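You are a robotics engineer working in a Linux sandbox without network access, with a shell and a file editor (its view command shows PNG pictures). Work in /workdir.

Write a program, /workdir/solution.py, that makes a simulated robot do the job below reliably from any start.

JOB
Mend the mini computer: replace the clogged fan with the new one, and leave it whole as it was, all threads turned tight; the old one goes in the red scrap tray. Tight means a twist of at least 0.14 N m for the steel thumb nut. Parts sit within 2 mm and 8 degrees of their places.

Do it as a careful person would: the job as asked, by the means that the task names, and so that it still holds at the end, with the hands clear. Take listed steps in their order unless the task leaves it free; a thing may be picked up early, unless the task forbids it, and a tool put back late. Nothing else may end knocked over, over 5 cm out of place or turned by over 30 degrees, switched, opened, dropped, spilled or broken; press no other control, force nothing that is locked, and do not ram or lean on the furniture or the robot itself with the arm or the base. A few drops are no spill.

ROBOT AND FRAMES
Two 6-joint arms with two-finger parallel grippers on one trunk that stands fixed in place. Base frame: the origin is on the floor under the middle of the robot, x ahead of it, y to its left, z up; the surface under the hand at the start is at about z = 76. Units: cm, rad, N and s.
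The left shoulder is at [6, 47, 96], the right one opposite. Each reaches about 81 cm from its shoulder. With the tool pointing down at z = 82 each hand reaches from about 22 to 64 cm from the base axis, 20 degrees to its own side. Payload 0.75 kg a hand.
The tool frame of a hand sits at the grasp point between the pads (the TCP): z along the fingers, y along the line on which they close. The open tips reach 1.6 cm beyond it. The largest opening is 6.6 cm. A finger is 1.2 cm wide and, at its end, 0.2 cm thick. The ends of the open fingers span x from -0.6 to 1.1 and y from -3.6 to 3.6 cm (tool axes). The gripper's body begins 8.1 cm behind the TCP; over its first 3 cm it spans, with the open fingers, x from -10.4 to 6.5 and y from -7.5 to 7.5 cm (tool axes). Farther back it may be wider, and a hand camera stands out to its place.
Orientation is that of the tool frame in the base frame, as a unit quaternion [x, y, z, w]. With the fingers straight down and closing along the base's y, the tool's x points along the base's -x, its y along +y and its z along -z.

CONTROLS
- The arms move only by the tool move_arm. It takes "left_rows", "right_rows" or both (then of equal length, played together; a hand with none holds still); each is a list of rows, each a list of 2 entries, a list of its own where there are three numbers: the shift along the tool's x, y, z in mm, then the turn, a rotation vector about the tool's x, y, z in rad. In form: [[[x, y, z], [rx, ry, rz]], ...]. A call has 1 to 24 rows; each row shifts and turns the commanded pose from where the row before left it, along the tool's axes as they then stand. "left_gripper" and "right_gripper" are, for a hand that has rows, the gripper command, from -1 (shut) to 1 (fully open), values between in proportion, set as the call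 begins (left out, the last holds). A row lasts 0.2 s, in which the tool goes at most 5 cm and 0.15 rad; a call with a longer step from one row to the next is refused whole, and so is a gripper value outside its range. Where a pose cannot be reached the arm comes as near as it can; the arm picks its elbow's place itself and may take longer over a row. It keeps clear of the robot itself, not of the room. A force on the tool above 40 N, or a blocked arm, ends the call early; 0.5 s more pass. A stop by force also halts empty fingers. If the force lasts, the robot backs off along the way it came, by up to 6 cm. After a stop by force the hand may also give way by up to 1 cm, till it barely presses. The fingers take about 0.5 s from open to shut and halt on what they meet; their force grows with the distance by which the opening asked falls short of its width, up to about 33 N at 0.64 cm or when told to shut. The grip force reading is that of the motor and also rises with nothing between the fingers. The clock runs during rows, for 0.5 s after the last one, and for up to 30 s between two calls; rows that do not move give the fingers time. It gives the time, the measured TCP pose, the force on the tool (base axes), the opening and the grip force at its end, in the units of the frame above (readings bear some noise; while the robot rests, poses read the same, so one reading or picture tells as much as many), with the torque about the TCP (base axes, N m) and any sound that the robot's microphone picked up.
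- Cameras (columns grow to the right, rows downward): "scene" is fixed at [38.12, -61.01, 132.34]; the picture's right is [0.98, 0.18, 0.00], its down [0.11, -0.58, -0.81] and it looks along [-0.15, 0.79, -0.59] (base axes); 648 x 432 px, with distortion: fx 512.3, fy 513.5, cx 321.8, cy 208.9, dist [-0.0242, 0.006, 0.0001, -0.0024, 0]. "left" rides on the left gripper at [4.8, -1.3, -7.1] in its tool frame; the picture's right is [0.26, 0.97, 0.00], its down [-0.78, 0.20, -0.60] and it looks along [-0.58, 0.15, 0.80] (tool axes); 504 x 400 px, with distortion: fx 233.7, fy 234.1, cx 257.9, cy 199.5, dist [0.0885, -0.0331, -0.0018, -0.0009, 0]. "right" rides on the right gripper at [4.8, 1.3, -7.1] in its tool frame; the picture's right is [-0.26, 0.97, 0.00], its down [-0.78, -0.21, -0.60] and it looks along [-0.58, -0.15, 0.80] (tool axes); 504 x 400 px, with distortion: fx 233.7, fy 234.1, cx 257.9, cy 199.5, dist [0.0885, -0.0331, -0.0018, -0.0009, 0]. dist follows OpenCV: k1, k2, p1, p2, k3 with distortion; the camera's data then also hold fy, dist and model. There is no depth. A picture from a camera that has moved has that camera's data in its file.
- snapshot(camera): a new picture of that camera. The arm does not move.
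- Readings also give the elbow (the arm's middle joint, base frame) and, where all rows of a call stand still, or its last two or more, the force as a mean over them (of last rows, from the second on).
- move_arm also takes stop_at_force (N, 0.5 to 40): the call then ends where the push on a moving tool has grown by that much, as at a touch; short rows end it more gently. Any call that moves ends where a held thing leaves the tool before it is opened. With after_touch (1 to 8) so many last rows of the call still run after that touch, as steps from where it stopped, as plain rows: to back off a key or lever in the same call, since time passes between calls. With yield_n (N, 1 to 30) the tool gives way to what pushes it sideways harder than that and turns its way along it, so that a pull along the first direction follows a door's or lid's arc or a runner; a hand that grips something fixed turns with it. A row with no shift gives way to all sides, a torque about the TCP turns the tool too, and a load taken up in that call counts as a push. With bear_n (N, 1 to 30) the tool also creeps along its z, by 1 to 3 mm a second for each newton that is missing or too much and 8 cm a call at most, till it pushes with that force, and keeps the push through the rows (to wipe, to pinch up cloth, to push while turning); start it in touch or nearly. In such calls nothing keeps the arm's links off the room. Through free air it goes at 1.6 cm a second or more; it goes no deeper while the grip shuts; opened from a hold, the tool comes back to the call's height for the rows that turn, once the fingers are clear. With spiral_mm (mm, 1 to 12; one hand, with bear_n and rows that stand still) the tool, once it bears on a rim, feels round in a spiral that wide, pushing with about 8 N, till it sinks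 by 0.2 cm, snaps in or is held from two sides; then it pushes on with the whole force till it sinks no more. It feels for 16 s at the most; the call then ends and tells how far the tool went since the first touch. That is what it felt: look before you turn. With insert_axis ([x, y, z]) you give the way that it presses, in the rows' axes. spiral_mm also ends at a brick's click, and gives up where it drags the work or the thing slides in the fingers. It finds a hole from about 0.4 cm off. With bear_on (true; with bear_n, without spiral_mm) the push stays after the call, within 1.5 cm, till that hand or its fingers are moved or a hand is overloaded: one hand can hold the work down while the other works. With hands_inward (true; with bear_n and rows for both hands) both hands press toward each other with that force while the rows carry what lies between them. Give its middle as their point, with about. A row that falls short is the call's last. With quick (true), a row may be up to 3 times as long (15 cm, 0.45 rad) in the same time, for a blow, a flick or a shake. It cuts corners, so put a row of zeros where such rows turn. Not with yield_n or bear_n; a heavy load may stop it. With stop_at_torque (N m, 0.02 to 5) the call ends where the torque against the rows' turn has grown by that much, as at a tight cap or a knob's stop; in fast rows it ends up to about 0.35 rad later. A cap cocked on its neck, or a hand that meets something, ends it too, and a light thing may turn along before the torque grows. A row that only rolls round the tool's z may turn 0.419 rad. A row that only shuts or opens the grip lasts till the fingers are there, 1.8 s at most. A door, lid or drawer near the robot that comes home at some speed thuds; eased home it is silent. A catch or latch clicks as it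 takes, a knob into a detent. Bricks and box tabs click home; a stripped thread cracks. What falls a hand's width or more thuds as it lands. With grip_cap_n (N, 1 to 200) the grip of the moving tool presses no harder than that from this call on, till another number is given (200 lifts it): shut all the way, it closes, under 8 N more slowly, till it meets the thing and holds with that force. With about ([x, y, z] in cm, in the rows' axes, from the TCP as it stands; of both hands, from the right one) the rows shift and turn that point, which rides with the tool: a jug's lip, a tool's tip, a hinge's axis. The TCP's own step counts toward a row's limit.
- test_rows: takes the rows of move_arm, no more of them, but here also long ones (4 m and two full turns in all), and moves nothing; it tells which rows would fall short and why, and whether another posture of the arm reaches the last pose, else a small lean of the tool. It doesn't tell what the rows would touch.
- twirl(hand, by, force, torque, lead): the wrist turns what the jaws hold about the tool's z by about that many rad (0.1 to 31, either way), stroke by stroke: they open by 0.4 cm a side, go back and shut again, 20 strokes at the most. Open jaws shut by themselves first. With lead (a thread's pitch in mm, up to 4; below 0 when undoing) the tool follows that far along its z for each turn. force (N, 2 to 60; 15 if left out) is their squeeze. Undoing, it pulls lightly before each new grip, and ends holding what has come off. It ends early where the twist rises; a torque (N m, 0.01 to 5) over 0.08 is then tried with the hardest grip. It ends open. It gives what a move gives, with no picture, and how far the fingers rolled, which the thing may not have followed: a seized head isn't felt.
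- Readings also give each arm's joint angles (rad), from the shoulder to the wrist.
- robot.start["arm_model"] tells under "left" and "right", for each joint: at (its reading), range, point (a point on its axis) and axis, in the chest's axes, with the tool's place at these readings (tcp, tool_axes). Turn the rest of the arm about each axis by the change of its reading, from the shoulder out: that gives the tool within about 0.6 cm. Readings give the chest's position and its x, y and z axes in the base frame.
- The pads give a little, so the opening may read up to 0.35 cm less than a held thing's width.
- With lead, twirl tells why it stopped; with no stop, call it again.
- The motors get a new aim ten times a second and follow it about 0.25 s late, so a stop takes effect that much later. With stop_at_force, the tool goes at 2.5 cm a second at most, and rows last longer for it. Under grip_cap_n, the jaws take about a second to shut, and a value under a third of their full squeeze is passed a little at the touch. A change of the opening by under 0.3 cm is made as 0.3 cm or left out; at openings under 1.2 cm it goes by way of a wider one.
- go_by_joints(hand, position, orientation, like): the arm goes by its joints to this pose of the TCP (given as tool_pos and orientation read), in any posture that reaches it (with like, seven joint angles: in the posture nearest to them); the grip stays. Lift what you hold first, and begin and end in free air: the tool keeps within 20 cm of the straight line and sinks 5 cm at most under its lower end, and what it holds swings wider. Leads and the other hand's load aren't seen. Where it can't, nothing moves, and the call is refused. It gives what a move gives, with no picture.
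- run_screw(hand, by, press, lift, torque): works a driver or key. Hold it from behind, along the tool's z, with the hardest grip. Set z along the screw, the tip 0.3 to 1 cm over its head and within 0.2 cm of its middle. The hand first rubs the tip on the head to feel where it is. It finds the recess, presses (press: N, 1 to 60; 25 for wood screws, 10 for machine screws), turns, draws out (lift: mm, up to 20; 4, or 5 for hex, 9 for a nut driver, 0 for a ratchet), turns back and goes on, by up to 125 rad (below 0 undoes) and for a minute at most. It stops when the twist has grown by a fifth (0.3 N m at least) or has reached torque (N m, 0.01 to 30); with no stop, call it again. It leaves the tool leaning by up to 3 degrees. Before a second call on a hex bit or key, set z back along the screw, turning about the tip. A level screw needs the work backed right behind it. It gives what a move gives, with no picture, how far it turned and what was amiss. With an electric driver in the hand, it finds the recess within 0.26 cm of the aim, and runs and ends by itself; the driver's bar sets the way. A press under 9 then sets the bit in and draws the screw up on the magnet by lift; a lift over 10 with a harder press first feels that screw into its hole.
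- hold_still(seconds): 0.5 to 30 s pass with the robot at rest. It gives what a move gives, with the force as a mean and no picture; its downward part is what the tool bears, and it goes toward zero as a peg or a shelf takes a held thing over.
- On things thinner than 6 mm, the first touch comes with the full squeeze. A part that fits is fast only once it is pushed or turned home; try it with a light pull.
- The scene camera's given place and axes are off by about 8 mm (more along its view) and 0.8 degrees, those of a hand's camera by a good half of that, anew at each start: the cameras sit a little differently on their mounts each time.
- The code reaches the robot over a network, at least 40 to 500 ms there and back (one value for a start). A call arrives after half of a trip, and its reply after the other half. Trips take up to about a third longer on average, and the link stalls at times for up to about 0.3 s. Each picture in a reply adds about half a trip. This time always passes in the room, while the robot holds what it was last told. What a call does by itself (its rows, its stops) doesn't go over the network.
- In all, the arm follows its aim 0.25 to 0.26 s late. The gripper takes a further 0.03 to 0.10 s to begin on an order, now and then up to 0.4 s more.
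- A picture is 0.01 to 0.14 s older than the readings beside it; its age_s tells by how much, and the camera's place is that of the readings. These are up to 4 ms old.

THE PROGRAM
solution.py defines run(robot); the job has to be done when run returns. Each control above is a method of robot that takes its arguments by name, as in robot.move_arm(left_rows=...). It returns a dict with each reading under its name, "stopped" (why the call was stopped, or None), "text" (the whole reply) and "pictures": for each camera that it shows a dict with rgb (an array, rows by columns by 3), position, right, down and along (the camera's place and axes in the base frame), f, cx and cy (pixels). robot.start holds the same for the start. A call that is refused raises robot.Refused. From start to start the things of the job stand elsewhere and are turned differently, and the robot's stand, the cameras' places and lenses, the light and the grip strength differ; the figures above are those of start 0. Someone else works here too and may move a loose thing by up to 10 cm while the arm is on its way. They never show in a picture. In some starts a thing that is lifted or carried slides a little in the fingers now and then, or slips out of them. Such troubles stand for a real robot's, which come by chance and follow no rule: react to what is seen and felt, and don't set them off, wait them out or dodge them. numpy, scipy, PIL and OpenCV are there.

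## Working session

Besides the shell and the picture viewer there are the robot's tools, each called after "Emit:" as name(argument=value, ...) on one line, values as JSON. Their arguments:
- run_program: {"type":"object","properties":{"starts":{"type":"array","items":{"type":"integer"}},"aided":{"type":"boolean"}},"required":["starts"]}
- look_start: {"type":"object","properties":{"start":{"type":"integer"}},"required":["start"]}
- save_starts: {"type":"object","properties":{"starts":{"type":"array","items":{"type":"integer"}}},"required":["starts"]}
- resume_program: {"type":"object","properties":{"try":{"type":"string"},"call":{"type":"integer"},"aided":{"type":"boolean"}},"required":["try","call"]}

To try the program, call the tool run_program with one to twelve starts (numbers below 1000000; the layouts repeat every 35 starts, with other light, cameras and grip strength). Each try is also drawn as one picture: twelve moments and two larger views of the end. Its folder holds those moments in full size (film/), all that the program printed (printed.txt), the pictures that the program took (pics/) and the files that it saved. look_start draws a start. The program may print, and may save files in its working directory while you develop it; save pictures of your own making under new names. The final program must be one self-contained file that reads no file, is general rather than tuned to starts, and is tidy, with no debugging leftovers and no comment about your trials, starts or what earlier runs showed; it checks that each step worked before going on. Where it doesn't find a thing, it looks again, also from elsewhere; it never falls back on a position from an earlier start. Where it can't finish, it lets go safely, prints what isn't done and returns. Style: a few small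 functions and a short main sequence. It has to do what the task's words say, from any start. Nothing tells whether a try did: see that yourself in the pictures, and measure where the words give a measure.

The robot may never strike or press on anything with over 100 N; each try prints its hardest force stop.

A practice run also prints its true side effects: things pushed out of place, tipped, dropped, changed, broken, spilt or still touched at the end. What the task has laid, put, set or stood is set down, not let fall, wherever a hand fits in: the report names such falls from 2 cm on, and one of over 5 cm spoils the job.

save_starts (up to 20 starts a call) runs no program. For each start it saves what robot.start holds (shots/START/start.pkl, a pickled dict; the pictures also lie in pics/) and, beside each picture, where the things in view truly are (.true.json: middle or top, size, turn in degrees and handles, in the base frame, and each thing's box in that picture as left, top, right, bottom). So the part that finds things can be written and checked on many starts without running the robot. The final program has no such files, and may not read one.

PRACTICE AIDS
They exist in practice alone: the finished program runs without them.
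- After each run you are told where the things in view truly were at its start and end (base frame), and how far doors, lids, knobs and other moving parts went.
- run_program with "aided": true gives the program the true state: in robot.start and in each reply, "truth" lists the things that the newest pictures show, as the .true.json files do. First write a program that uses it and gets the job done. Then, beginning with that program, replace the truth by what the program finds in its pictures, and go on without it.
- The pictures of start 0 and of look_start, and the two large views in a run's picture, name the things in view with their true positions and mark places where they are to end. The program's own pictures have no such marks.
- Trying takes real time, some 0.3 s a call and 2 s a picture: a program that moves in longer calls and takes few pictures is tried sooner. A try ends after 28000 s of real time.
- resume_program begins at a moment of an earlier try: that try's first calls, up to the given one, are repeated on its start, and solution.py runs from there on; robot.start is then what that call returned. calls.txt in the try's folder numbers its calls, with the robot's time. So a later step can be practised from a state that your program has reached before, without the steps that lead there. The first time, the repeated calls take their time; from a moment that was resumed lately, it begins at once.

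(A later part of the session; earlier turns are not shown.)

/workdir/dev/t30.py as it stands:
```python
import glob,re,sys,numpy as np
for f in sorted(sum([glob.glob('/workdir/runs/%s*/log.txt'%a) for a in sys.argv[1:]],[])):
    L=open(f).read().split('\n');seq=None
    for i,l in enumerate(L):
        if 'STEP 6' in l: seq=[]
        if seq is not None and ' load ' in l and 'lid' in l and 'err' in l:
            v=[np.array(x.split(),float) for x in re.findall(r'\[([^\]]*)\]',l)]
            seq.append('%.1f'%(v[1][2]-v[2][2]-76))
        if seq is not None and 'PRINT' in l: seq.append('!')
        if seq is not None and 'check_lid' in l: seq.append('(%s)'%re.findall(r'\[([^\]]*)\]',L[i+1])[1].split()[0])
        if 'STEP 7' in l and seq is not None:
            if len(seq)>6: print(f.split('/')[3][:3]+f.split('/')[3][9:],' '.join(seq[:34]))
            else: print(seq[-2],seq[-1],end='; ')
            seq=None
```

Emit:
run_program(starts=[85,86,87,88,89,90,91,92,93,94,95,96], aided=true)

```text
start 85: the program ran to its end; ended at 1530 s after 790 calls; force stops 0; side effects: none; picture: runs/062_start85/film.png
truly, at the start (base frame, cm): mini computer case middle [35.2, 5.2, 78.1], turned -151.0 degrees; vented lid middle [35.2, 5.2, 78.9], turned -151.0 degrees; new fan middle [48.5, -1.9, 76.5], turned -12.0 degrees; steel thumb nut middle [39.4, 7.5, 80.0], turned -151.0 degrees; steel thumb nut middle [31.0, 2.9, 80.0], turned -151.0 degrees; clogged fan middle [35.2, 5.2, 77.9], turned -151.0 degrees; red scrap tray top [36.0, -14.5, 76.4], turned 91.0 degrees; red scrap tray middle [36.0, -14.5, 77.1], turned 91.0 degrees; empty white reel middle [48.5, -14.5, 77.2], turned -70.0 degrees; kitchen scale tare button middle [57.4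, -7.5, 77.9], slid to -0.0 (shut 0.0, open 0.2); mug middle [58.0, -22.0, 80.7], turned -120.0 degrees; lid middle [72.0, -23.0, 97.0], turned -70.0 degrees; kitchen scale middle [66.0, -2.0, 76.9], turned -90.0 degrees; soldering iron middle [61.1, 29.5, 79.9], turned -90.0 degrees; water bottle middle [72.0, -23.0, 86.6], turned -70.0 degrees
truly, at the end (base frame, cm): mini computer case middle [33.3, 6.5, 78.1], turned -161.0 degrees; vented lid middle [33.3, 6.4, 78.9], turned -161.0 degrees; steel thumb nut middle [37.9, 8.0, 80.0], turned -163.0 degrees; steel thumb nut middle [28.8, 4.9, 80.0], turned -165.0 degrees; clogged fan middle [36.0, -14.4, 76.9], turned -180.0 degrees; red scrap tray top [36.0, -14.5, 76.4], turned 91.0 degrees; red scrap tray middle [36.0, -14.5, 77.1], turned 91.0 degrees; empty white reel middle [48.5, -14.5, 77.2], turned -70.0 degrees; green practice board middle [54.5, 41.5, 77.4], turned -90.0 degrees; steel board holder middle [54.5, 41.5, 76.7], turned -90.0 degrees; mug middle [58.0, -22.0, 80.7], turned -120.0 degrees; soldering iron middle [61.1, 29.5, 79.9], turned -90.0 degrees; soldering iron rest middle [61.0, 31.0, 78.3], turned -90.0 degrees; kitchen scale tare button middle [57.4, -7.5, 77.9], slid to -0.0 (shut 0.0, open 0.2)
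truly, parts that move: kitchen scale tare button slides from 0 (shut) to 2 (open) mm: -0 at the start, -0 to -0 on the way, -0 at the end; top desk drawer slides from 0 (shut) to 360 (open) mm: 0 at the start, 0 to 0 on the way, 0 at the end; spray head slides from 0 (shut) to 5 (open) mm: -0 at the start, -0 to -0 on the way, -0 at the end; middle desk drawer slides from 0 (shut) to 360 (open) mm: 0 at the start, 0 to 0 on the way, 0 at the end; soldering switch slides from 0 (shut) to 12 (open) mm: 0 at the start, 0 to 0 on the way, 0 at the end
calls 790 t 1529.6 cpu 97 0:0 1:58 2:182 3:284 4:307 5:389 6:452 7:505 8:664 9:778 10:788

start 86: the program ran to its end; ended at 1266 s after 764 calls; force stops 0; side effects: none; picture: runs/062_start86/film.png
truly, at the start (base frame, cm): mini computer case middle [42.5, 8.8, 78.1], turned -50.0 degrees; vented lid middle [42.5, 8.8, 78.9], turned -50.0 degrees; new fan middle [31.6, -2.9, 76.5], turned 167.0 degrees; steel thumb nut middle [39.4, 12.5, 80.0], turned -50.0 degrees; steel thumb nut middle [45.6, 5.1, 80.0], turned -50.0 degrees; clogged fan middle [42.5, 8.8, 77.9], turned -50.0 degrees; red scrap tray top [34.7, -18.7, 76.4], turned -74.0 degrees; red scrap tray middle [34.7, -18.7, 77.1], turned -74.0 degrees; soldering iron middle [61.1, 29.4, 79.9], turned -90.0 degrees; empty white reel middle [48.5, -14.5, 77.2], turned -70.0 degrees; soldering iron rest middle [61.0, 31.0, 78.3], turned -90.0 degrees; kitchen scale tare button middle [57.4, -7.5, 77.9], slid to -0.0 (shut 0.0, open 0.2); green practice board middle [54.5, 41.5, 77.4], turned -90.0 degrees; steel board holder middle [54.5, 41.5, 76.7], turned -90.0 degrees; mug middle [58.0, -22.0, 80.7], turned -120.0 degrees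; kitchen scale middle [66.0, -2.0, 76.9], turned -90.0 degrees
truly, at the end (base frame, cm): mini computer case middle [42.8, 8.9, 78.1], turned -50.0 degrees; vented lid middle [42.7, 8.8, 78.9], turned -49.0 degrees; new fan middle [42.8, 8.9, 77.9], turned 40.0 degrees; steel thumb nut middle [39.6, 12.5, 80.0], turned -18.0 degrees; steel thumb nut middle [45.9, 5.2, 80.0], turned -81.0 degrees; clogged fan middle [34.9, -18.5, 76.9], turned 91.0 degrees; red scrap tray top [34.7, -18.7, 76.4], turned -74.0 degrees; red scrap tray middle [34.7, -18.7, 77.1], turned -74.0 degrees; empty white reel middle [48.5, -14.5, 77.2], turned -70.0 degrees; green practice board middle [54.5, 41.5, 77.4], turned -90.0 degrees; steel board holder middle [54.5, 41.5, 76.7], turned -90.0 degrees; mug middle [58.0, -22.0, 80.7], turned -120.0 degrees; soldering iron middle [61.1, 29.4, 79.9], turned -90.0 degrees; kitchen scale tare button middle [57.4, -7.5, 77.9], slid to -0.0 (shut 0.0, open 0.2)
truly, parts that move: kitchen scale tare button slides from 0 (shut) to 2 (open) mm: -0 at the start, -0 to -0 on the way, -0 at the end; top desk drawer slides from 0 (shut) to 360 (open) mm: 0 at the start, 0 to 0 on the way, 0 at the end; spray head slides from 0 (shut) to 5 (open) mm: -0 at the start, -0 to -0 on the way, -0 at the end; soldering switch slides from 0 (shut) to 12 (open) mm: 0 at the start, 0 to 0 on the way, 0 at the end; middle desk drawer slides from 0 (shut) to 360 (open) mm: 0 at the start, 0 to 0 on the way, 0 at the end
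calls 764 t 1266.3 cpu 91 0:0 1:50 2:159 3:265 4:293 5:371 6:408 7:450 8:589 9:730 10:763

start 87: the program ran to its end; ended at 1147 s after 721 calls; force stops 0; side effects: none; picture: runs/062_start87/film.png
truly, at the start (base frame, cm): mini computer case middle [45.6, 13.9, 78.1], turned -73.0 degrees; vented lid middle [45.6, 13.9, 78.9], turned -73.0 degrees; new fan middle [36.3, 16.7, 76.5], turned 145.0 degrees; steel thumb nut middle [44.2, 18.5, 80.0], turned -73.0 degrees; steel thumb nut middle [46.9, 9.3, 80.0], turned -73.0 degrees; red scrap tray top [35.7, -3.7, 76.4], turned -41.0 degrees; red scrap tray middle [35.7, -3.7, 77.1], turned -41.0 degrees; empty white reel middle [48.5, -4.5, 77.2], turned -70.0 degrees; mug middle [58.0, -12.0, 80.7], turned -120.0 degrees; kitchen scale tare button middle [57.4, 2.5, 77.9], slid to -0.0 (shut 0.0, open 0.2); water bottle middle [72.0, -13.0, 86.6], turned -70.0 degrees; soldering iron middle [61.1, 39.5, 79.9], turned -90.0 degrees; kitchen scale middle [66.0, 8.0, 76.9], turned -90.0 degrees
truly, at the end (base frame, cm): mini computer case middle [43.9, 13.7, 78.1], turned -50.0 degrees; vented lid middle [43.9, 13.7, 78.9], turned -50.0 degrees; new fan middle [43.9, 13.7, 77.9], turned -50.0 degrees; steel thumb nut middle [40.8, 17.4, 80.0], turned -47.0 degrees; steel thumb nut middle [46.9, 10.0, 80.0], turned 29.0 degrees; clogged fan middle [35.8, -4.0, 76.9], turned 94.0 degrees; red scrap tray top [35.7, -3.7, 76.4], turned -41.0 degrees; red scrap tray middle [35.7, -3.7, 77.1], turned -41.0 degrees; green practice board middle [54.5, 51.5, 77.4], turned -90.0 degrees; soldering iron middle [61.1, 39.5, 79.9], turned -90.0 degrees; steel board holder middle [54.5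, 51.5, 76.7], turned -90.0 degrees; empty white reel middle [48.5, -4.5, 77.2], turned -70.0 degrees; soldering iron rest middle [61.0, 41.0, 78.3], turned -90.0 degrees
truly, parts that move: kitchen scale tare button slides from 0 (shut) to 2 (open) mm: -0 at the start, -0 to -0 on the way, -0 at the end; top desk drawer slides from 0 (shut) to 360 (open) mm: 0 at the start, 0 to 0 on the way, 0 at the end; soldering switch slides from 0 (shut) to 12 (open) mm: 0 at the start, 0 to 0 on the way, 0 at the end; middle desk drawer slides from 0 (shut) to 360 (open) mm: 0 at the start, 0 to 0 on the way, 0 at the end
calls 721 t 1146.8 cpu 86 0:0 1:66 2:178 3:280 4:310 5:366 6:428 7:460 8:584 9:708 10:719

start 88: the program ran to its end; ended at 1229 s after 822 calls; force stops 0; side effects: none; picture: runs/062_start88/film.png
truly, at the start (base frame, cm): mini computer case middle [44.4, 10.7, 78.1], turned -96.0 degrees; vented lid middle [44.4, 10.7, 78.9], turned -96.0 degrees; new fan middle [35.2, 12.0, 76.5], turned -145.0 degrees; steel thumb nut middle [44.9, 15.5, 80.0], turned -96.0 degrees; steel thumb nut middle [43.9, 6.0, 80.0], turned -96.0 degrees; clogged fan middle [44.4, 10.7, 77.9], turned -96.0 degrees; red scrap tray top [38.1, -6.5, 76.4], turned 166.0 degrees; red scrap tray middle [38.1, -6.5, 77.1], turned 166.0 degrees; empty white reel middle [53.5, -4.5, 77.2], turned -70.0 degrees; mug middle [63.0, -12.0, 80.7], turned -120.0 degrees; kitchen scale tare button middle [62.4, 2.5, 77.9], slid to -0.0 (shut 0.0, open 0.2); lid middle [77.0, -13.0, 97.0], turned -70.0 degrees
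truly, at the end (base frame, cm): mini computer case middle [41.3, 10.0, 78.1], turned -88.0 degrees; vented lid middle [41.4, 9.9, 78.9], turned -88.0 degrees; new fan middle [41.3, 10.0, 77.9], turned 2.0 degrees; steel thumb nut middle [41.2, 14.8, 80.0], turned -45.0 degrees; steel thumb nut middle [41.5, 5.2, 80.0], turned 9.0 degrees; clogged fan middle [38.2, -6.4, 76.9], turned 91.0 degrees; red scrap tray top [38.1, -6.5, 76.4], turned 166.0 degrees; red scrap tray middle [38.1, -6.5, 77.1], turned 166.0 degrees; empty white reel middle [53.5, -4.5, 77.2], turned -70.0 degrees
truly, parts that move: kitchen scale tare button slides from 0 (shut) to 2 (open) mm: -0 at the start, -0 to -0 on the way, -0 at the end; top desk drawer slides from 0 (shut) to 360 (open) mm: 0 at the start, 0 to 0 on the way, 0 at the end; soldering switch slides from 0 (shut) to 12 (open) mm: 0 at the start, 0 to 0 on the way, 0 at the end; middle desk drawer slides from 0 (shut) to 360 (open) mm: 0 at the start, 0 to 0 on the way, 0 at the end
calls 822 t 1229.0 cpu 101 0:0 1:54 2:166 3:280 4:311 5:373 6:415 7:452 8:604 9:810 10:820

start 89: the program ran to its end; ended at 1293 s after 753 calls; force stops 0; side effects: none; picture: runs/062_start89/film.png
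truly, at the start (base frame, cm): mini computer case middle [40.1, 11.5, 78.1], turned -144.0 degrees; vented lid middle [40.1, 11.5, 78.9], turned -144.0 degrees; new fan middle [33.3, -6.8, 76.5], turned 161.0 degrees; steel thumb nut middle [44.0, 14.3, 80.0], turned -144.0 degrees; steel thumb nut middle [36.2, 8.7, 80.0], turned -144.0 degrees; clogged fan middle [40.1, 11.5, 77.9], turned -144.0 degrees; red scrap tray top [37.6, -18.3, 76.4], turned -4.0 degrees; soldering iron middle [61.1, 29.4, 79.9], turned -90.0 degrees; red scrap tray middle [37.6, -18.3, 77.1], turned -4.0 degrees; green practice board middle [54.5, 41.5, 77.4], turned -90.0 degrees; steel board holder middle [54.5, 41.5, 76.7], turned -90.0 degrees; soldering iron rest middle [61.0, 31.0, 78.3], turned -90.0 degrees; empty white reel middle [48.5, -14.5, 77.2], turned -70.0 degrees; kitchen scale tare button middle [57.4, -7.5, 77.9], slid to -0.0 (shut 0.0, open 0.2); mug middle [58.0, -22.0, 80.7], turned -120.0 degrees; white battery charger middle [67.0, 46.5, 77.7], turned -88.0 degrees
truly, at the end (base frame, cm): mini computer case middle [39.4, 12.9, 78.1], turned -131.0 degrees; vented lid middle [39.5, 12.9, 78.9], turned -131.0 degrees; new fan middle [39.4, 12.9, 77.9], turned -41.0 degrees; steel thumb nut middle [42.6, 16.5, 80.0], turned -160.0 degrees; steel thumb nut middle [36.3, 9.3, 80.0], turned -58.0 degrees; clogged fan middle [37.9, -18.3, 76.9], turned 86.0 degrees; red scrap tray top [37.7, -18.3, 76.4], turned -4.0 degrees; red scrap tray middle [37.7, -18.3, 77.1], turned -4.0 degrees; empty white reel middle [48.5, -14.5, 77.2], turned -70.0 degrees; mug middle [58.0, -22.0, 80.7], turned -120.0 degrees; kitchen scale tare button middle [57.4, -7.5,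 77.9], slid to -0.0 (shut 0.0, open 0.2)
truly, parts that move: kitchen scale tare button slides from 0 (shut) to 2 (open) mm: -0 at the start, -0 to -0 on the way, -0 at the end; top desk drawer slides from 0 (shut) to 360 (open) mm: 0 at the start, 0 to 0 on the way, 0 at the end; middle desk drawer slides from 0 (shut) to 360 (open) mm: 0 at the start, 0 to 0 on the way, 0 at the end
calls 753 t 1293.1 cpu 89 0:0 1:50 2:154 3:279 4:302 5:397 6:452 7:488 8:617 9:741 10:751

start 90: the program ran to its end; ended at 1111 s after 708 calls; force stops 0; side effects: none; picture: runs/062_start90/film.png
truly, at the start (base frame, cm): mini computer case middle [46.3, 12.1, 78.1], turned -72.0 degrees; vented lid middle [46.3, 12.1, 78.9], turned -72.0 degrees; new fan middle [31.7, 1.3, 76.5], turned 99.0 degrees; steel thumb nut middle [44.8, 16.7, 80.0], turned -72.0 degrees; steel thumb nut middle [47.8, 7.6, 80.0], turned -72.0 degrees; clogged fan middle [46.3, 12.1, 77.9], turned -72.0 degrees; red scrap tray top [34.6, -12.7, 76.4], turned -75.0 degrees; red scrap tray middle [34.6, -12.7, 77.1], turned -75.0 degrees; empty white reel middle [48.5, -4.5, 77.2], turned -70.0 degrees; mug middle [58.0, -12.0, 80.7], turned -120.0 degrees; kitchen scale tare button middle [57.4, 2.5, 77.9], slid to -0.0 (shut 0.0, open 0.2)
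truly, at the end (base frame, cm): mini computer case middle [45.7, 12.5, 78.1], turned -79.0 degrees; vented lid middle [45.7, 12.5, 78.9], turned -79.0 degrees; new fan middle [45.7, 12.5, 77.9], turned -78.0 degrees; steel thumb nut middle [44.8, 17.2, 80.0], turned -114.0 degrees; steel thumb nut middle [46.7, 7.8, 80.0], turned -79.0 degrees; clogged fan middle [35.0, -13.0, 76.9], turned -165.0 degrees; red scrap tray top [34.6, -12.7, 76.4], turned -75.0 degrees; red scrap tray middle [34.6, -12.7, 77.1], turned -75.0 degrees; empty white reel middle [48.5, -4.5, 77.2], turned -70.0 degrees; mug middle [58.0, -12.0, 80.7], turned -120.0 degrees
truly, parts that move: kitchen scale tare button slides from 0 (shut) to 2 (open) mm: -0 at the start, -0 to -0 on the way, -0 at the end; top desk drawer slides from 0 (shut) to 360 (open) mm: 0 at the start, 0 to 0 on the way, 0 at the end; soldering switch slides from 0 (shut) to 12 (open) mm: 0 at the start, 0 to 0 on the way, 0 at the end; spray head slides from 0 (shut) to 5 (open) mm: -0 at the start, -0 to -0 on the way, -0 at the end; middle desk drawer slides from 0 (shut) to 360 (open) mm: 0 at the start, 0 to 0 on the way, 0 at the end
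calls 708 t 1111.0 cpu 86 0:0 1:53 2:167 3:283 4:331 5:376 6:407 7:448 8:586 9:696 10:706

start 91: the program ran to its end; ended at 899 s after 480 calls; force stops 0; side effects: practice board was pushed out of place; picture: runs/062_start91/film.png
truly, at the start (base frame, cm): mini computer case middle [34.1, 0.9, 78.1], turned -78.0 degrees; vented lid middle [34.1, 0.9, 78.9], turned -78.0 degrees; new fan middle [34.3, -10.3, 76.5], turned 111.0 degrees; steel thumb nut middle [33.2, 5.6, 80.0], turned -78.0 degrees; steel thumb nut middle [35.1, -3.8, 80.0], turned -78.0 degrees; red scrap tray top [47.0, 6.7, 76.4], turned 34.0 degrees; empty white reel middle [48.5, -14.5, 77.2], turned -70.0 degrees; red scrap tray middle [47.0, 6.7, 77.1], turned 34.0 degrees; mug middle [58.0, -22.0, 80.7], turned -120.0 degrees; kitchen scale tare button middle [57.4, -7.5, 77.9], slid to -0.0 (shut 0.0, open 0.2); soldering iron middle [61.1, 29.4, 79.9], turned -90.0 degrees; lid middle [72.0, -23.0, 97.0], turned -70.0 degrees; soldering iron rest middle [61.0, 31.0, 78.3], turned -90.0 degrees
truly, at the end (base frame, cm): mini computer case middle [34.0, 1.1, 78.1], turned -71.0 degrees; vented lid middle [34.0, 1.1, 79.0], turned -70.0 degrees; new fan middle [34.3, -10.3, 76.5], turned 111.0 degrees; steel thumb nut middle [45.6, 21.4, 76.6], turned 4.0 degrees; steel thumb nut middle [48.2, 16.3, 76.6], turned -168.0 degrees; red scrap tray top [47.0, 6.7, 76.4], turned 34.0 degrees; green practice board middle [44.2, 14.8, 76.9], turned -119.0 degrees; empty white reel middle [48.5, -14.5, 77.2], turned -70.0 degrees; steel board holder middle [55.1, 42.6, 76.7], turned -94.0 degrees; red scrap tray middle [47.0, 6.7, 77.1], turned 34.0 degrees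; mug middle [58.0, -22.0, 80.7], turned -120.0 degrees; soldering iron middle [61.2, 29.4, 79.9], turned -90.0 degrees; soldering iron rest middle [61.1, 30.8, 78.3], turned -90.0 degrees; kitchen scale tare button middle [57.4, -7.5, 77.9], slid to -0.0 (shut 0.0, open 0.2)
truly, parts that move: kitchen scale tare button slides from 0 (shut) to 2 (open) mm: -0 at the start, -0 to -0 on the way, -0 at the end; top desk drawer slides from 0 (shut) to 360 (open) mm: 0 at the start, 0 to 0 on the way, 0 at the end; spray head slides from 0 (shut) to 5 (open) mm: -0 at the start, -0 to -0 on the way, -0 at the end; middle desk drawer slides from 0 (shut) to 360 (open) mm: 0 at the start, 0 to 0 on the way, 0 at the end; second bay contact spring slides from 0 (shut) to 2 (open) mm: -0 at the start, -0 to -0 on the way, -0 at the end; first bay contact spring slides from 0 (shut) to 2 (open) mm: -0 at the start, -0 to -0 on the way, -0 at the end; soldering switch slides from 0 (shut) to 12 (open) mm: 0 at the start, 0 to 0 on the way, 0 at the end
261 take off nut: stopped in row 3 (left hand): the held thing left the tool; the commanded pose is now the measured one
292 take off nut: the fingers missed the nut
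322 take off nut: the fingers missed the nut
352 take off nut: the fingers missed the nut
383 take off nut: the fingers missed the nut
415 take off nut: the fingers missed the nut
457 take off nut: there is no room for the nut
457 Not done: take off nut, take off lid, scrap old fan, fit new fan, put on lid, screw on nut, screw on nut, put case back
calls 480 t 899.0 cpu 73 0:0 1:50 2:160 3:457 4:478

start 92: the program ran to its end; ended at 1258 s after 731 calls; force stops 0; side effects: none; picture: runs/062_start92/film.png
truly, at the start (base frame, cm): mini computer case middle [34.2, 7.7, 78.1], turned -93.0 degrees; vented lid middle [34.2, 7.7, 78.9], turned -93.0 degrees; new fan middle [46.0, 8.0, 76.5], turned 74.0 degrees; steel thumb nut middle [34.5, 12.5, 80.0], turned -93.0 degrees; steel thumb nut middle [34.0, 2.9, 80.0], turned -93.0 degrees; clogged fan middle [34.2, 7.7, 77.9], turned -93.0 degrees; red scrap tray top [37.4, -7.1, 76.4], turned -91.0 degrees; red scrap tray middle [37.4, -7.1, 77.1], turned -91.0 degrees; kitchen scale tare button middle [57.4, 2.5, 77.9], slid to -0.0 (shut 0.0, open 0.2); empty white reel middle [48.5, -4.5, 77.2], turned -70.0 degrees; soldering iron middle [61.1, 39.4, 79.9], turned -90.0 degrees; kitchen scale middle [66.0, 8.0, 76.9], turned -90.0 degrees; mug middle [58.0, -12.0, 80.7], turned -120.0 degrees; soldering iron rest middle [61.0, 41.0, 78.3], turned -90.0 degrees; top desk drawer middle [43.5, 3.1, 61.8], slid to 0.0 (shut 0.0, open 36.0); soldering iron lead middle [72.3, 26.6, 76.6]
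truly, at the end (base frame, cm): mini computer case middle [34.0, 9.2, 78.1], turned -76.0 degrees; vented lid middle [34.0, 9.2, 78.9], turned -76.0 degrees; new fan middle [34.0, 9.2, 77.9], turned -76.0 degrees; steel thumb nut middle [32.8, 13.8, 80.0], turned -65.0 degrees; steel thumb nut middle [35.2, 4.5, 80.0], turned -40.0 degrees; clogged fan middle [37.5, -7.2, 76.9], turned -91.0 degrees; red scrap tray top [37.5, -7.2, 76.4], turned -91.0 degrees; red scrap tray middle [37.5, -7.2, 77.1], turned -91.0 degrees; empty white reel middle [48.5, -4.5, 77.2], turned -70.0 degrees; soldering iron rest middle [61.0, 41.0, 78.3], turned -90.0 degrees; mug middle [58.0, -12.0, 80.7], turned -120.0 degrees
truly, parts that move: kitchen scale tare button slides from 0 (shut) to 2 (open) mm: -0 at the start, -0 to -0 on the way, -0 at the end; top desk drawer slides from 0 (shut) to 360 (open) mm: 0 at the start, 0 to 0 on the way, 0 at the end; soldering switch slides from 0 (shut) to 12 (open) mm: 0 at the start, 0 to 0 on the way, 0 at the end; middle desk drawer slides from 0 (shut) to 360 (open) mm: 0 at the start, 0 to 0 on the way, 0 at the end
calls 731 t 1258.0 cpu 89 0:0 1:54 2:161 3:293 4:317 5:366 6:397 7:439 8:592 9:719 10:729

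start 93: the program ran to its end; ended at 1201 s after 794 calls; force stops 0; side effects: none; picture: runs/062_start93/film.png
truly, at the start (base frame, cm): mini computer case middle [34.5, -2.3, 78.1], turned -103.0 degrees; vented lid middle [34.5, -2.3, 78.9], turned -103.0 degrees; new fan middle [37.9, 11.5, 76.5], turned -145.0 degrees; steel thumb nut middle [35.6, 2.4, 80.0], turned -103.0 degrees; steel thumb nut middle [33.4, -7.0, 80.0], turned -103.0 degrees; clogged fan middle [34.5, -2.3, 77.9], turned -103.0 degrees; red scrap tray top [47.0, -0.3, 76.4], turned 161.0 degrees; red scrap tray middle [47.0, -0.3, 77.1], turned 161.0 degrees; empty white reel middle [48.5, -14.5, 77.2], turned -70.0 degrees; soldering iron middle [61.1, 29.5, 79.9], turned -90.0 degrees; soldering iron rest middle [61.0, 31.0, 78.3], turned -90.0 degrees; kitchen scale tare button middle [57.4, -7.5, 77.9], slid to -0.0 (shut 0.0, open 0.2); mug middle [58.0, -22.0, 80.7], turned -120.0 degrees; green practice board middle [54.5, 41.5, 77.4], turned -90.0 degrees; steel board holder middle [54.5, 41.5, 76.7], turned -90.0 degrees
truly, at the end (base frame, cm): mini computer case middle [34.3, -1.8, 78.1], turned -106.0 degrees; vented lid middle [34.2, -1.9, 78.9], turned -106.0 degrees; new fan middle [34.3, -1.8, 77.9], turned -15.0 degrees; steel thumb nut middle [35.6, 2.8, 80.0], turned -146.0 degrees; steel thumb nut middle [33.0, -6.4, 80.0], turned -45.0 degrees; clogged fan middle [46.8, -1.1, 76.9], turned 161.0 degrees; red scrap tray top [47.0, -0.3, 76.4], turned 161.0 degrees; empty white reel middle [48.5, -14.5, 77.2], turned -70.0 degrees; green practice board middle [54.5, 41.5, 77.4], turned -90.0 degrees; steel board holder middle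 [54.5, 41.5, 76.7], turned -90.0 degrees; mug middle [58.0, -22.0, 80.7], turned -120.0 degrees; red scrap tray middle [47.0, -0.3, 77.1], turned 161.0 degrees
truly, parts that move: kitchen scale tare button slides from 0 (shut) to 2 (open) mm: -0 at the start, -0 to -0 on the way, -0 at the end; top desk drawer slides from 0 (shut) to 360 (open) mm: 0 at the start, 0 to 0 on the way, 0 at the end; spray head slides from 0 (shut) to 5 (open) mm: -0 at the start, -0 to -0 on the way, -0 at the end; middle desk drawer slides from 0 (shut) to 360 (open) mm: 0 at the start, 0 to 0 on the way, 0 at the end
calls 794 t 1200.8 cpu 97 0:0 1:50 2:188 3:304 4:342 5:399 6:443 7:484 8:605 9:760 10:793

start 94: the program ran to its end; ended at 1222 s after 782 calls; force stops 0; side effects: none; picture: runs/062_start94/film.png
truly, at the start (base frame, cm): mini computer case middle [35.5, 5.6, 78.1], turned -97.0 degrees; vented lid middle [35.5, 5.6, 78.9], turned -97.0 degrees; new fan middle [46.8, -6.8, 76.5], turned 77.0 degrees; steel thumb nut middle [36.1, 10.4, 80.0], turned -97.0 degrees; steel thumb nut middle [35.0, 0.8, 80.0], turned -97.0 degrees; clogged fan middle [35.5, 5.6, 77.9], turned -97.0 degrees; red scrap tray top [35.5, -12.3, 76.4], turned -25.0 degrees; red scrap tray middle [35.5, -12.3, 77.1], turned -25.0 degrees; empty white reel middle [48.5, -24.5, 77.2], turned -70.0 degrees; kitchen scale tare button middle [57.4, -17.5, 77.9], slid to -0.0 (shut 0.0, open 0.2); mug middle [58.0, -32.0, 80.7], turned -120.0 degrees; kitchen scale middle [66.0, -12.0, 76.9], turned -90.0 degrees; top desk drawer middle [43.5, -16.9, 61.8], slid to 0.0 (shut 0.0, open 36.0); soldering iron middle [61.1, 19.5, 79.9], turned -90.0 degrees; lid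 middle [72.0, -33.0, 97.0], turned -70.0 degrees
truly, at the end (base frame, cm): mini computer case middle [35.6, 5.4, 78.1], turned -95.0 degrees; vented lid middle [35.6, 5.5, 78.9], turned -94.0 degrees; new fan middle [35.6, 5.4, 77.9], turned -95.0 degrees; steel thumb nut middle [36.0, 10.2, 80.0], turned -140.0 degrees; steel thumb nut middle [35.2, 0.6, 80.0], turned -90.0 degrees; clogged fan middle [35.8, -12.5, 76.9], turned 50.0 degrees; red scrap tray top [35.5, -12.3, 76.4], turned -25.0 degrees; red scrap tray middle [35.5, -12.3, 77.1], turned -25.0 degrees; empty white reel middle [48.5, -24.5, 77.2], turned -70.0 degrees; green practice board middle [54.5, 31.5, 77.4], turned -90.0 degrees; steel board holder middle [54.5, 31.5, 76.7], turned -90.0 degrees; mug middle [58.0, -32.0, 80.7], turned -120.0 degrees; top desk drawer middle [43.5, -16.9, 61.8], slid to 0.0 (shut 0.0, open 36.0); soldering iron rest middle [61.0, 21.0, 78.3], turned -90.0 degrees; soldering iron middle [61.1, 19.5, 79.9], turned -90.0 degrees
truly, parts that move: kitchen scale tare button slides from 0 (shut) to 2 (open) mm: -0 at the start, -0 to -0 on the way, -0 at the end; top desk drawer slides from 0 (shut) to 360 (open) mm: 0 at the start, 0 to 0 on the way, 0 at the end; spray head slides from 0 (shut) to 5 (open) mm: -0 at the start, -0 to -0 on the way, -0 at the end; soldering switch slides from 0 (shut) to 12 (open) mm: 0 at the start, 0 to 0 on the way, 0 at the end
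calls 782 t 1221.5 cpu 88 0:0 1:58 2:169 3:299 4:325 5:373 6:452 7:487 8:629 9:750 10:781

start 95: the program ran to its end; ended at 1585 s after 787 calls; force stops 0; side effects: none; picture: runs/062_start95/film.png
truly, at the start (base frame, cm): mini computer case middle [43.7, 9.7, 78.1], turned -57.0 degrees; vented lid middle [43.7, 9.7, 78.9], turned -57.0 degrees; new fan middle [41.6, -5.8, 76.5], turned -96.0 degrees; steel thumb nut middle [41.1, 13.8, 80.0], turned -57.0 degrees; steel thumb nut middle [46.2, 5.7, 80.0], turned -57.0 degrees; clogged fan middle [43.7, 9.7, 77.9], turned -57.0 degrees; red scrap tray top [30.5, 6.9, 76.4], turned 101.0 degrees; empty white reel middle [48.5, -4.5, 77.2], turned -70.0 degrees; red scrap tray middle [30.5, 6.9, 77.1], turned 101.0 degrees; mug middle [58.0, -12.0, 80.7], turned -120.0 degrees; soldering iron middle [61.1, 39.5, 79.9], turned -90.0 degrees; kitchen scale tare button middle [57.4, 2.5, 77.9], slid to -0.0 (shut 0.0, open 0.2); soldering iron rest middle [61.0, 41.0, 78.3], turned -90.0 degrees; water bottle middle [72.0, -13.0, 86.6], turned -70.0 degrees; soldering iron lead middle [72.3, 26.6, 76.6]; kitchen scale middle [66.0, 8.0, 76.9], turned -90.0 degrees
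truly, at the end (base frame, cm): mini computer case middle [44.0, 9.8, 78.1], turned -54.0 degrees; vented lid middle [44.1, 9.8, 78.9], turned -55.0 degrees; new fan middle [44.0, 9.8, 77.9], turned 36.0 degrees; steel thumb nut middle [41.2, 13.7, 80.0], turned -50.0 degrees; steel thumb nut middle [46.8, 5.9, 80.0], turned -71.0 degrees; clogged fan middle [30.6, 7.0, 76.9], turned 146.0 degrees; red scrap tray top [30.5, 6.9, 76.4], turned 101.0 degrees; red scrap tray middle [30.5, 6.9, 77.1], turned 101.0 degrees; empty white reel middle [48.5, -4.5, 77.2], turned -70.0 degrees; mug middle [58.0, -12.0, 80.7], turned -120.0 degrees
truly, parts that move: kitchen scale tare button slides from 0 (shut) to 2 (open) mm: -0 at the start, -0 to -0 on the way, -0 at the end; top desk drawer slides from 0 (shut) to 360 (open) mm: 0 at the start, 0 to 0 on the way, 0 at the end; soldering switch slides from 0 (shut) to 12 (open) mm: 0 at the start, 0 to 0 on the way, 0 at the end; middle desk drawer slides from 0 (shut) to 360 (open) mm: 0 at the start, 0 to 0 on the way, 0 at the end
calls 787 t 1584.6 cpu 96 0:0 1:50 2:175 3:316 4:340 5:393 6:453 7:513 8:643 9:755 10:786

start 96: the program ran to its end; ended at 1442 s after 887 calls; force stops 0; side effects: none; picture: runs/062_start96/film.png
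truly, at the start (base frame, cm): mini computer case middle [37.8, 13.3, 78.1], turned -123.0 degrees; vented lid middle [37.8, 13.3, 78.9], turned -123.0 degrees; new fan middle [42.4, -5.5, 76.5], turned 20.0 degrees; steel thumb nut middle [40.5, 17.3, 80.0], turned -123.0 degrees; steel thumb nut middle [35.2, 9.3, 80.0], turned -123.0 degrees; clogged fan middle [37.8, 13.3, 77.9], turned -123.0 degrees; red scrap tray top [35.5, -19.5, 76.4], turned -98.0 degrees; soldering iron middle [61.1, 29.4, 79.9], turned -90.0 degrees; soldering iron rest middle [61.0, 31.0, 78.3], turned -90.0 degrees; green practice board middle [54.5, 41.5, 77.4], turned -90.0 degrees; steel board holder middle [54.5, 41.5, 76.7], turned -90.0 degrees; red scrap tray middle [35.5, -19.5, 77.1], turned -98.0 degrees; empty white reel middle [48.5, -14.5, 77.2], turned -70.0 degrees; soldering iron lead middle [72.3, 16.6, 76.6]; white battery charger middle [67.0, 46.5, 77.7], turned -88.0 degrees; spray head middle [79.5, 35.5, 88.3], slid to -0.0 (shut 0.0, open 0.5)
truly, at the end (base frame, cm): mini computer case middle [37.6, 14.0, 78.1], turned -121.0 degrees; vented lid middle [37.6, 14.0, 78.9], turned -121.0 degrees; new fan middle [37.6, 14.0, 77.9], turned 59.0 degrees; steel thumb nut middle [40.0, 18.1, 80.0], turned -83.0 degrees; steel thumb nut middle [35.1, 9.8, 80.0], turned -64.0 degrees; clogged fan middle [35.6, -19.4, 76.9], turned -83.0 degrees; red scrap tray top [35.5, -19.5, 76.4], turned -98.0 degrees; red scrap tray middle [35.5, -19.5, 77.1], turned -98.0 degrees; empty white reel middle [48.5, -14.5, 77.2], turned -70.0 degrees; mug middle [58.0, -22.0, 80.7], turned -120.0 degrees; soldering iron middle [61.1, 29.4, 79.9], turned -90.0 degrees; soldering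 iron rest middle [61.0, 31.0, 78.3], turned -90.0 degrees; kitchen scale tare button middle [57.4, -7.5, 77.9], slid to -0.0 (shut 0.0, open 0.2)
truly, parts that move: spray head slides from 0 (shut) to 5 (open) mm: -0 at the start, -0 to -0 on the way, -0 at the end; kitchen scale tare button slides from 0 (shut) to 2 (open) mm: -0 at the start, -0 to -0 on the way, -0 at the end; top desk drawer slides from 0 (shut) to 360 (open) mm: 0 at the start, 0 to 0 on the way, 0 at the end; soldering switch slides from 0 (shut) to 12 (open) mm: 0 at the start, 0 to 0 on the way, 0 at the end
calls 887 t 1442.3 cpu 107 0:0 1:62 2:174 3:287 4:311 5:382 6:444 7:481 8:722 9:856 10:886
```

```bash
cd /workdir/dev; cat lg.sh; cat pv.py; python t30.py 062; grep -n "PRINT\|STEP" ../runs/062_start91/log.txt
```

```text
# lg.sh RUN FROM TO : condensed log
awk -v a=$2 -v b=$3 '$1>=a && $1<=b' /workdir/runs/$1/log.txt | grep -v "grip \|press \|let_go\|rest \|roll \|  find \|approach\|tidy_up\|release\|park \|${4:-xxxx}" | sed 's/  */ /g; s/\[ /[/g; s/ \]/]/g' | cut -d' ' -f2,4- | cut -c1-${5:-125}
"""pv.py scale cols [crop=l,t,r,b] run:n ...  raw or annotated pictures"""
from dbg import *
sc=float(sys.argv[1]);ims=[];run=None;crop=(0,0,1008,640)
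for a in sys.argv[3:]:
    if a.startswith('crop='): crop=tuple(map(int,a[5:].split(',')));continue
    if ':' in a: run,a=a.split(':')
    n=min(index(run)[1],key=lambda k:abs(k-int(a)));f='%s/v/%04d.jpg'%(index(run)[0],n)
    im=cv2.imread(f) if os.path.exists(f) else cv2.resize(shot(run,n)['rgb'][...,::-1],(1008,800 if shot(run,n)['rgb'].shape[0]==400 else 672))
    im=cv2.resize(im[crop[1]:crop[3],crop[0]:crop[2]],None,fx=sc,fy=sc,interpolation=cv2.INTER_AREA);cv2.putText(im,str(n),(4,im.shape[0]-6),0,.5,(0,255,255),1);ims.append(im)
sheet(ims,int(sys.argv[2]))
06285 5.5 4.4 4.2 4.2 4.7 4.4 3.8 3.4 2.6 (2.49)
2.6 (2.42); 2.6 (2.51); 2.6 (2.49); 2.6 (2.45); 2.5 (2.49); 2.6 (2.45); 2.6 (2.5); 2.5 (2.45); 06295 5.7 4.4 4.2 4.2 5.1 4.6 4.1 3.4 2.6 (2.45)
2.5 (2.46); 1:   0    0.0 === STEP 0 look_round
33:  50   88.4 === STEP 1 take_off_nut
135: 160  267.0 === STEP 2 take_off_nut
232: 261  437.9 PRINT take off nut: stopped in row 3 (left hand): the held thing left the tool; the commanded pose is now the measured one
251: 292  505.9 PRINT take off nut: the fingers missed the nut
270: 322  566.6 PRINT take off nut: the fingers missed the nut
289: 352  627.6 PRINT take off nut: the fingers missed the nut
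308: 383  690.9 PRINT take off nut: the fingers missed the nut
327: 415  758.8 PRINT take off nut: the fingers missed the nut
347: 457  844.6 PRINT take off nut: there is no room for the nut
348: 457  844.6 PRINT Not done: take off nut, take off lid, scrap old fan, fit new fan, put on lid, screw on nut, screw on nut, put case back
349: 457  844.6 === STEP 3 tidy_up
362: 478  891.4 === STEP 4 withdraw
```

View /workdir/runs/062_start91/film.png

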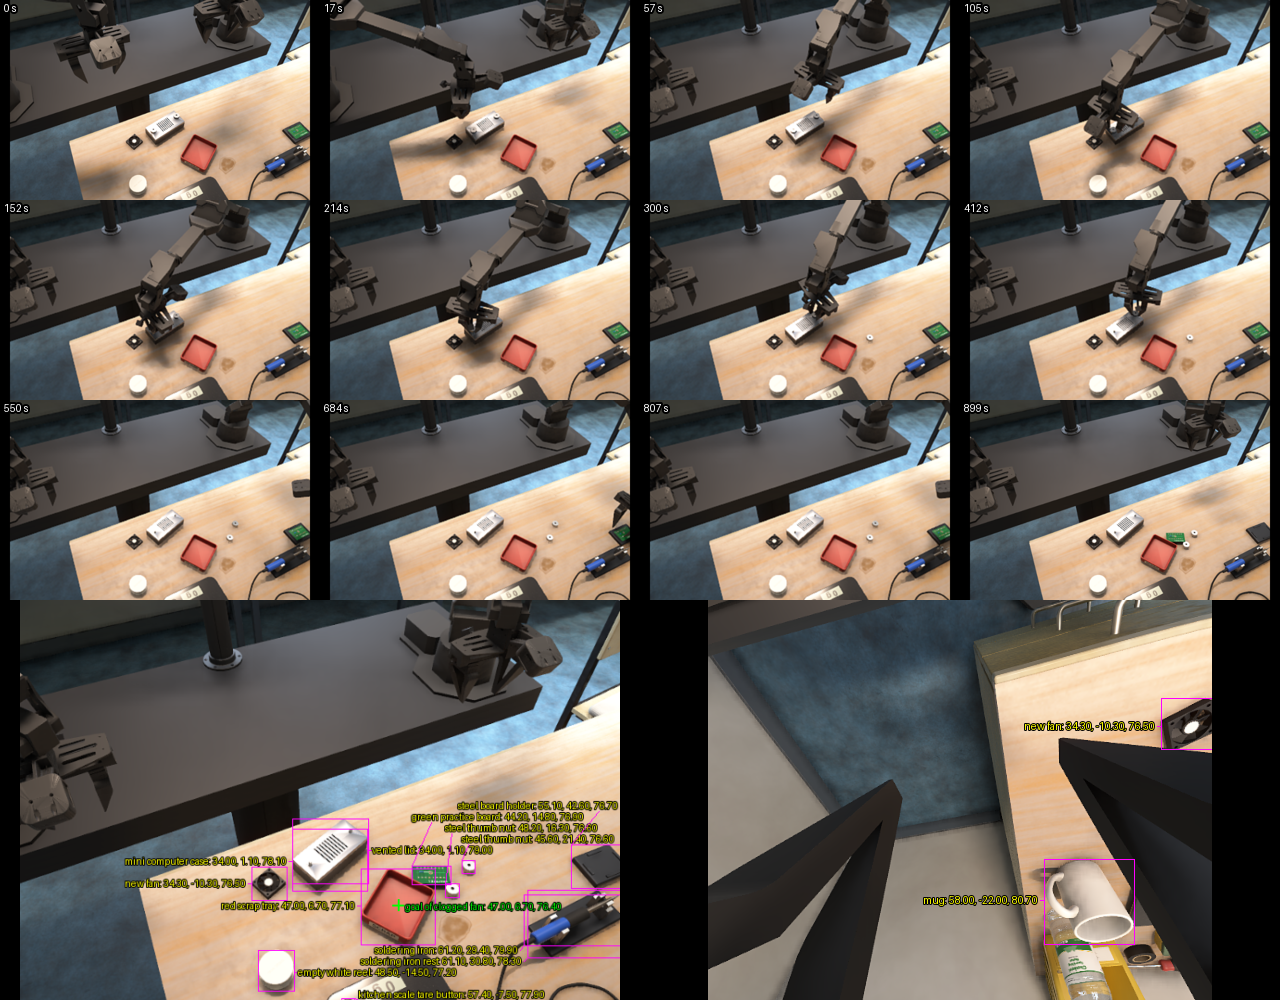

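```bash
cd /workdir/dev; sed -n 215,275p ../runs/062_start91/log.txt | cut -c1-190; sed -n 325,365p ../runs/062_start91/log.txt | cut -c1-190
```

```text
 242  408.2   look left case True s 0.67 n 285 [33.29  0.94 -1.24]  err [-0.61 -0.06  0.  ] 1.7 tilt 0 tool [-4.92 -0.12  5.74]
 243  409.8   roll left -0.22 False tw -0.010 F -1.3 q6 -2.79 z 81.81
 244  410.8   grip left 0 1.89
 245  411.8   press left 7 F 1.2 z 81.81
 246  417.0   roll left 5.6 False tw -0.070 F 8.2 q6 2.79 z 81.74
 247  418.2 press left 0 F 0.7 z 81.93
 248  419.2 grip left 3.3 3.29
 249  422.8 roll left -5.38 False tw 0.010 F -1.3 q6 -2.57 z 81.97
 251  424.2 look left case True s 0.68 n 286 [33.45  1.06 -1.2 ]  err [-0.65 -0.04  0.  ] 2.3 tilt 0 tool [-4.82 -0.11  5.85]
 252  425.8 grip left 0 1.93
 252  425.8 lift_from_case  nut 0.5 1
 253  426.6   grip left 0 1.93
 255  428.8   left_behind True 1.33
 255  428.8 park  left 
 259  435.8   set_down  left [42.   24.    5.76]
 260  435.8     load left nut s 0.88 n 34 [0.05 0.   2.13] at [41.82 24.15 79.34] tilt 0.7 err [-0.68 -0.05  0.14] -0.0 tilt 0
 261  437.9     !! move_arm [] stopped in row 3 (left hand): the held thing left the tool; the commanded pose is now the measured one []
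 261  437.9 PRINT take off nut: stopped in row 3 (left hand): the held thing left the tool; the commanded pose is now the measured one
 261  437.9 tidy_up 
 261  437.9   let_go 
 262  438.9     press left 0 F -0.7 z 79.88
 263  439.9     grip left 1.0 1.01
 264  442.4   recover  nut
 264  442.4     rest  right
 265  443.6     grip left 6.6 6.61
 265  443.6     find_nut  left nut
 268  448.6       look left nut True s 0.63 n 57 [41.86 23.87 -0.53] [-0.03 -0.    0.03] err [-0.84 -0.23 -0.03] -0.0 tilt 0 tool [-3.02  0.4  14.86]
 271  454.8       look left nut True s 0.73 n 56 [41.7  23.87 -0.53] [0.04 0.02 0.01] err [-1.   -0.23  0.04] -0.0 tilt 0 tool [ 1.22 -1.66 14.54]
 275  464.9       look left nut True s 0.77 n 57 [41.86 23.92 -0.53] [0.07 0.01 0.02] err [-0.84 -0.18  0.07] 0.0 tilt 0 tool [ 1.15  2.52 14.58]
 283  488.7       examine True tip 1.57 [52.62 41.16  3.14] [0 0 0] err [ 9.92 17.06  0.  ] 0.0 tilt 0 [0.33 0.38 0.46 0.38]
 283  488.7     right_nut  nut
 283  488.7       rest  right
 284  491.4       grip left 4.2 4.2
 286  496.2       look left nut False s 0.33 n 81 [52.62 41.16  3.14] [0 0 0] err [ 9.92 17.06  0.  ] 0.0 tilt 0 tool [-0.39  0.1   6.07]
 288  498.6       look left nut False s 0.22 n 82 [52.62 41.16  3.14] [0 0 0] err [ 9.92 17.06  0.  ] 0.0 tilt 0 tool [-0.31  0.04  3.93]
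 292  505.9       grip left 0 0.0
 292  505.9 PRINT take off nut: the fingers missed the nut
 292  505.9 tidy_up 
 292  505.9   let_go 
 293  506.9     press left 0 F 8.3 z 78.99
 294  507.9     grip left 1.0 0.98
 295  510.3   recover  nut
 295  510.3     rest  right
 296  511.6     grip left 6.6 6.61
 296  511.6     find_nut  left nut
 299  513.4       look left nut False s 0.25 n 57 [52.62 41.16  3.14] [0. 0. 0.] err [ 9.92 17.06  0.  ] 0.0 tilt 0 tool [ 2.48 -0.43 14.36]
 302  519.7       look left nut False s 0.30 n 56 [52.62 41.16  3.14] [0. 0. 0.] err [ 9.92 17.06  0.  ] 0.0 tilt 0 tool [-0.96  2.33 14.29]
 306  529.9       look left nut False s 0.27 n 57 [52.62 41.16  3.14] [0. 0. 0.] err [ 9.92 17.06  0.  ] 0.0 tilt 0 tool [-1.63 -2.19 14.78]
 313  549.7       examine True tip 1.57 [53.02 40.04  3.14] [0 0 0] err [10.32 15.94  0.  ] 0.0 tilt 0 [0.34 0.38 0.48 0.38]
 313  549.7     right_nut  nut
 313  549.7       rest  right
 314  552.2       grip left 4.2 4.2
 316  557.3       look left nut False s 0.28 n 82 [53.02 40.04  3.14] [0 0 0] err [10.32 15.94  0.  ] 0.0 tilt 0 tool [-0.21  0.02  5.87]
 318  559.5       look left nut False s 0.24 n 83 [53.02 40.04  3.14] [0 0 0] err [10.32 15.94  0.  ] 0.0 tilt 0 tool [-0.19 -0.04  3.74]
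 322  566.6       grip left 0 0.0
 322  566.6 PRINT take off nut: the fingers missed the nut
 322  566.6 tidy_up 
 322  566.6   let_go 
 323  567.6     press left 0 F 5.2 z 79.17
 324  568.6     grip left 1.0 1.01
 325  571.1   recover  nut
 411  752.0       look left nut False s 0.26 n 84 [54.1  40.34  1.75] [0 0 0] err [11.4  16.24  0.  ] -0.0 tilt 0 tool [0.84 0.13 3.77]
 415  758.8       grip left 0 0.24
 415  758.8 PRINT take off nut: the fingers missed the nut
 415  758.8 tidy_up 
 415  758.8   let_go 
 416  759.8     press left 0 F 4.1 z 79.03
 417  760.8     grip left 1.24 1.23
 418  763.2   recover  nut
 418  763.2     rest  right
 419  764.4     grip left 6.6 6.58
 419  764.4     find_nut  left nut
 423  771.1       look left nut False s 0.29 n 57 [54.1  40.34  1.75] [0. 0. 0.] err [11.4  16.24  0.  ] -0.0 tilt 0 tool [ 0.83  2.2  14.69]
 426  777.4       look left nut True s 0.54 n 22 [60.14 34.83  1.75] [-0.   -0.03  0.01] err [17.44 10.73 -0.  ] -0.0 tilt 0 tool [ 4.    4.13 14.04]
 430  787.7       look left nut False s 0.31 n 57 [54.1  40.34  1.75] [0. 0. 0.] err [11.4  16.24  0.  ] -0.0 tilt 0 tool [ 1.78 -2.12 14.93]
 437  807.4       examine True tip 1.57 [53.55 41.64  4.89] [0 0 0] err [10.85 17.54  0.  ] -0.0 tilt 0 [0.36 0.38 0.47 0.36]
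 437  807.4     right_nut  nut
 437  807.4       rest  right
 438  810.0       grip left 4.2 4.17
 440  813.1       look left nut False s 0.13 n 83 [53.55 41.64  4.89] [0 0 0] err [10.85 17.54  0.  ] -0.0 tilt 0 tool [ 0.89 -0.17  5.88]
 442  815.3       look left nut False s 0.10 n 84 [53.55 41.64  4.89] [0 0 0] err [10.85 17.54  0.  ] -0.0 tilt 0 tool [ 0.95 -0.05  3.68]
 446  826.7       grip left 0 2.06
 446  826.7       park  left 
 457  844.6 PRINT take off nut: there is no room for the nut
 457  844.6 PRINT Not done: take off nut, take off lid, scrap old fan, fit new fan, put on lid, screw on nut, screw on nut, put case back
 457  844.6 === STEP 3 tidy_up
 457  844.6 tidy_up 
 457  844.6   let_go 
 458  845.8     press left 0 F -0.8 z 81.91
 459  846.9     grip left 1.24 1.26
 460  849.3   recover  nut
 460  849.3     rest  right
 461  850.6     grip left 6.6 6.58
 461  850.6     find_nut  left nut
 464  855.0       look left nut True s 0.74 n 48 [47.39 16.4  -2.09] [-0.06 -0.03  0.02] err [-0.81  0.1  -0.06] 0.0 tilt 0 tool [ 2.24 -5.47 15.13]
 467  861.2       look left nut True s 0.78 n 54 [44.5  21.56 -2.09] [-0.01 -0.02 -0.01] err [-1.1   0.16 -0.01] -0.0 tilt 0 tool [ 8.53  3.08 14.36]
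 471  871.5       look left nut True s 0.84 n 54 [47.32 16.12 -2.09] [-0.02 -0.03 -0.05] err [-0.88 -0.18 -0.02] 0.0 tilt 0 tool [ 1.33 -1.28 14.82]
 478  891.4       examine True tip 0.00 [44.9  21.43  0.  ] [0 0 0] err [-0.7   0.03  0.  ] -0.0 tilt 0 [0.79 0.42 0.43 0.48]
 478  891.4 === STEP 4 withdraw
 478  891.4 rest  left
 480  899.0 rest  right
```

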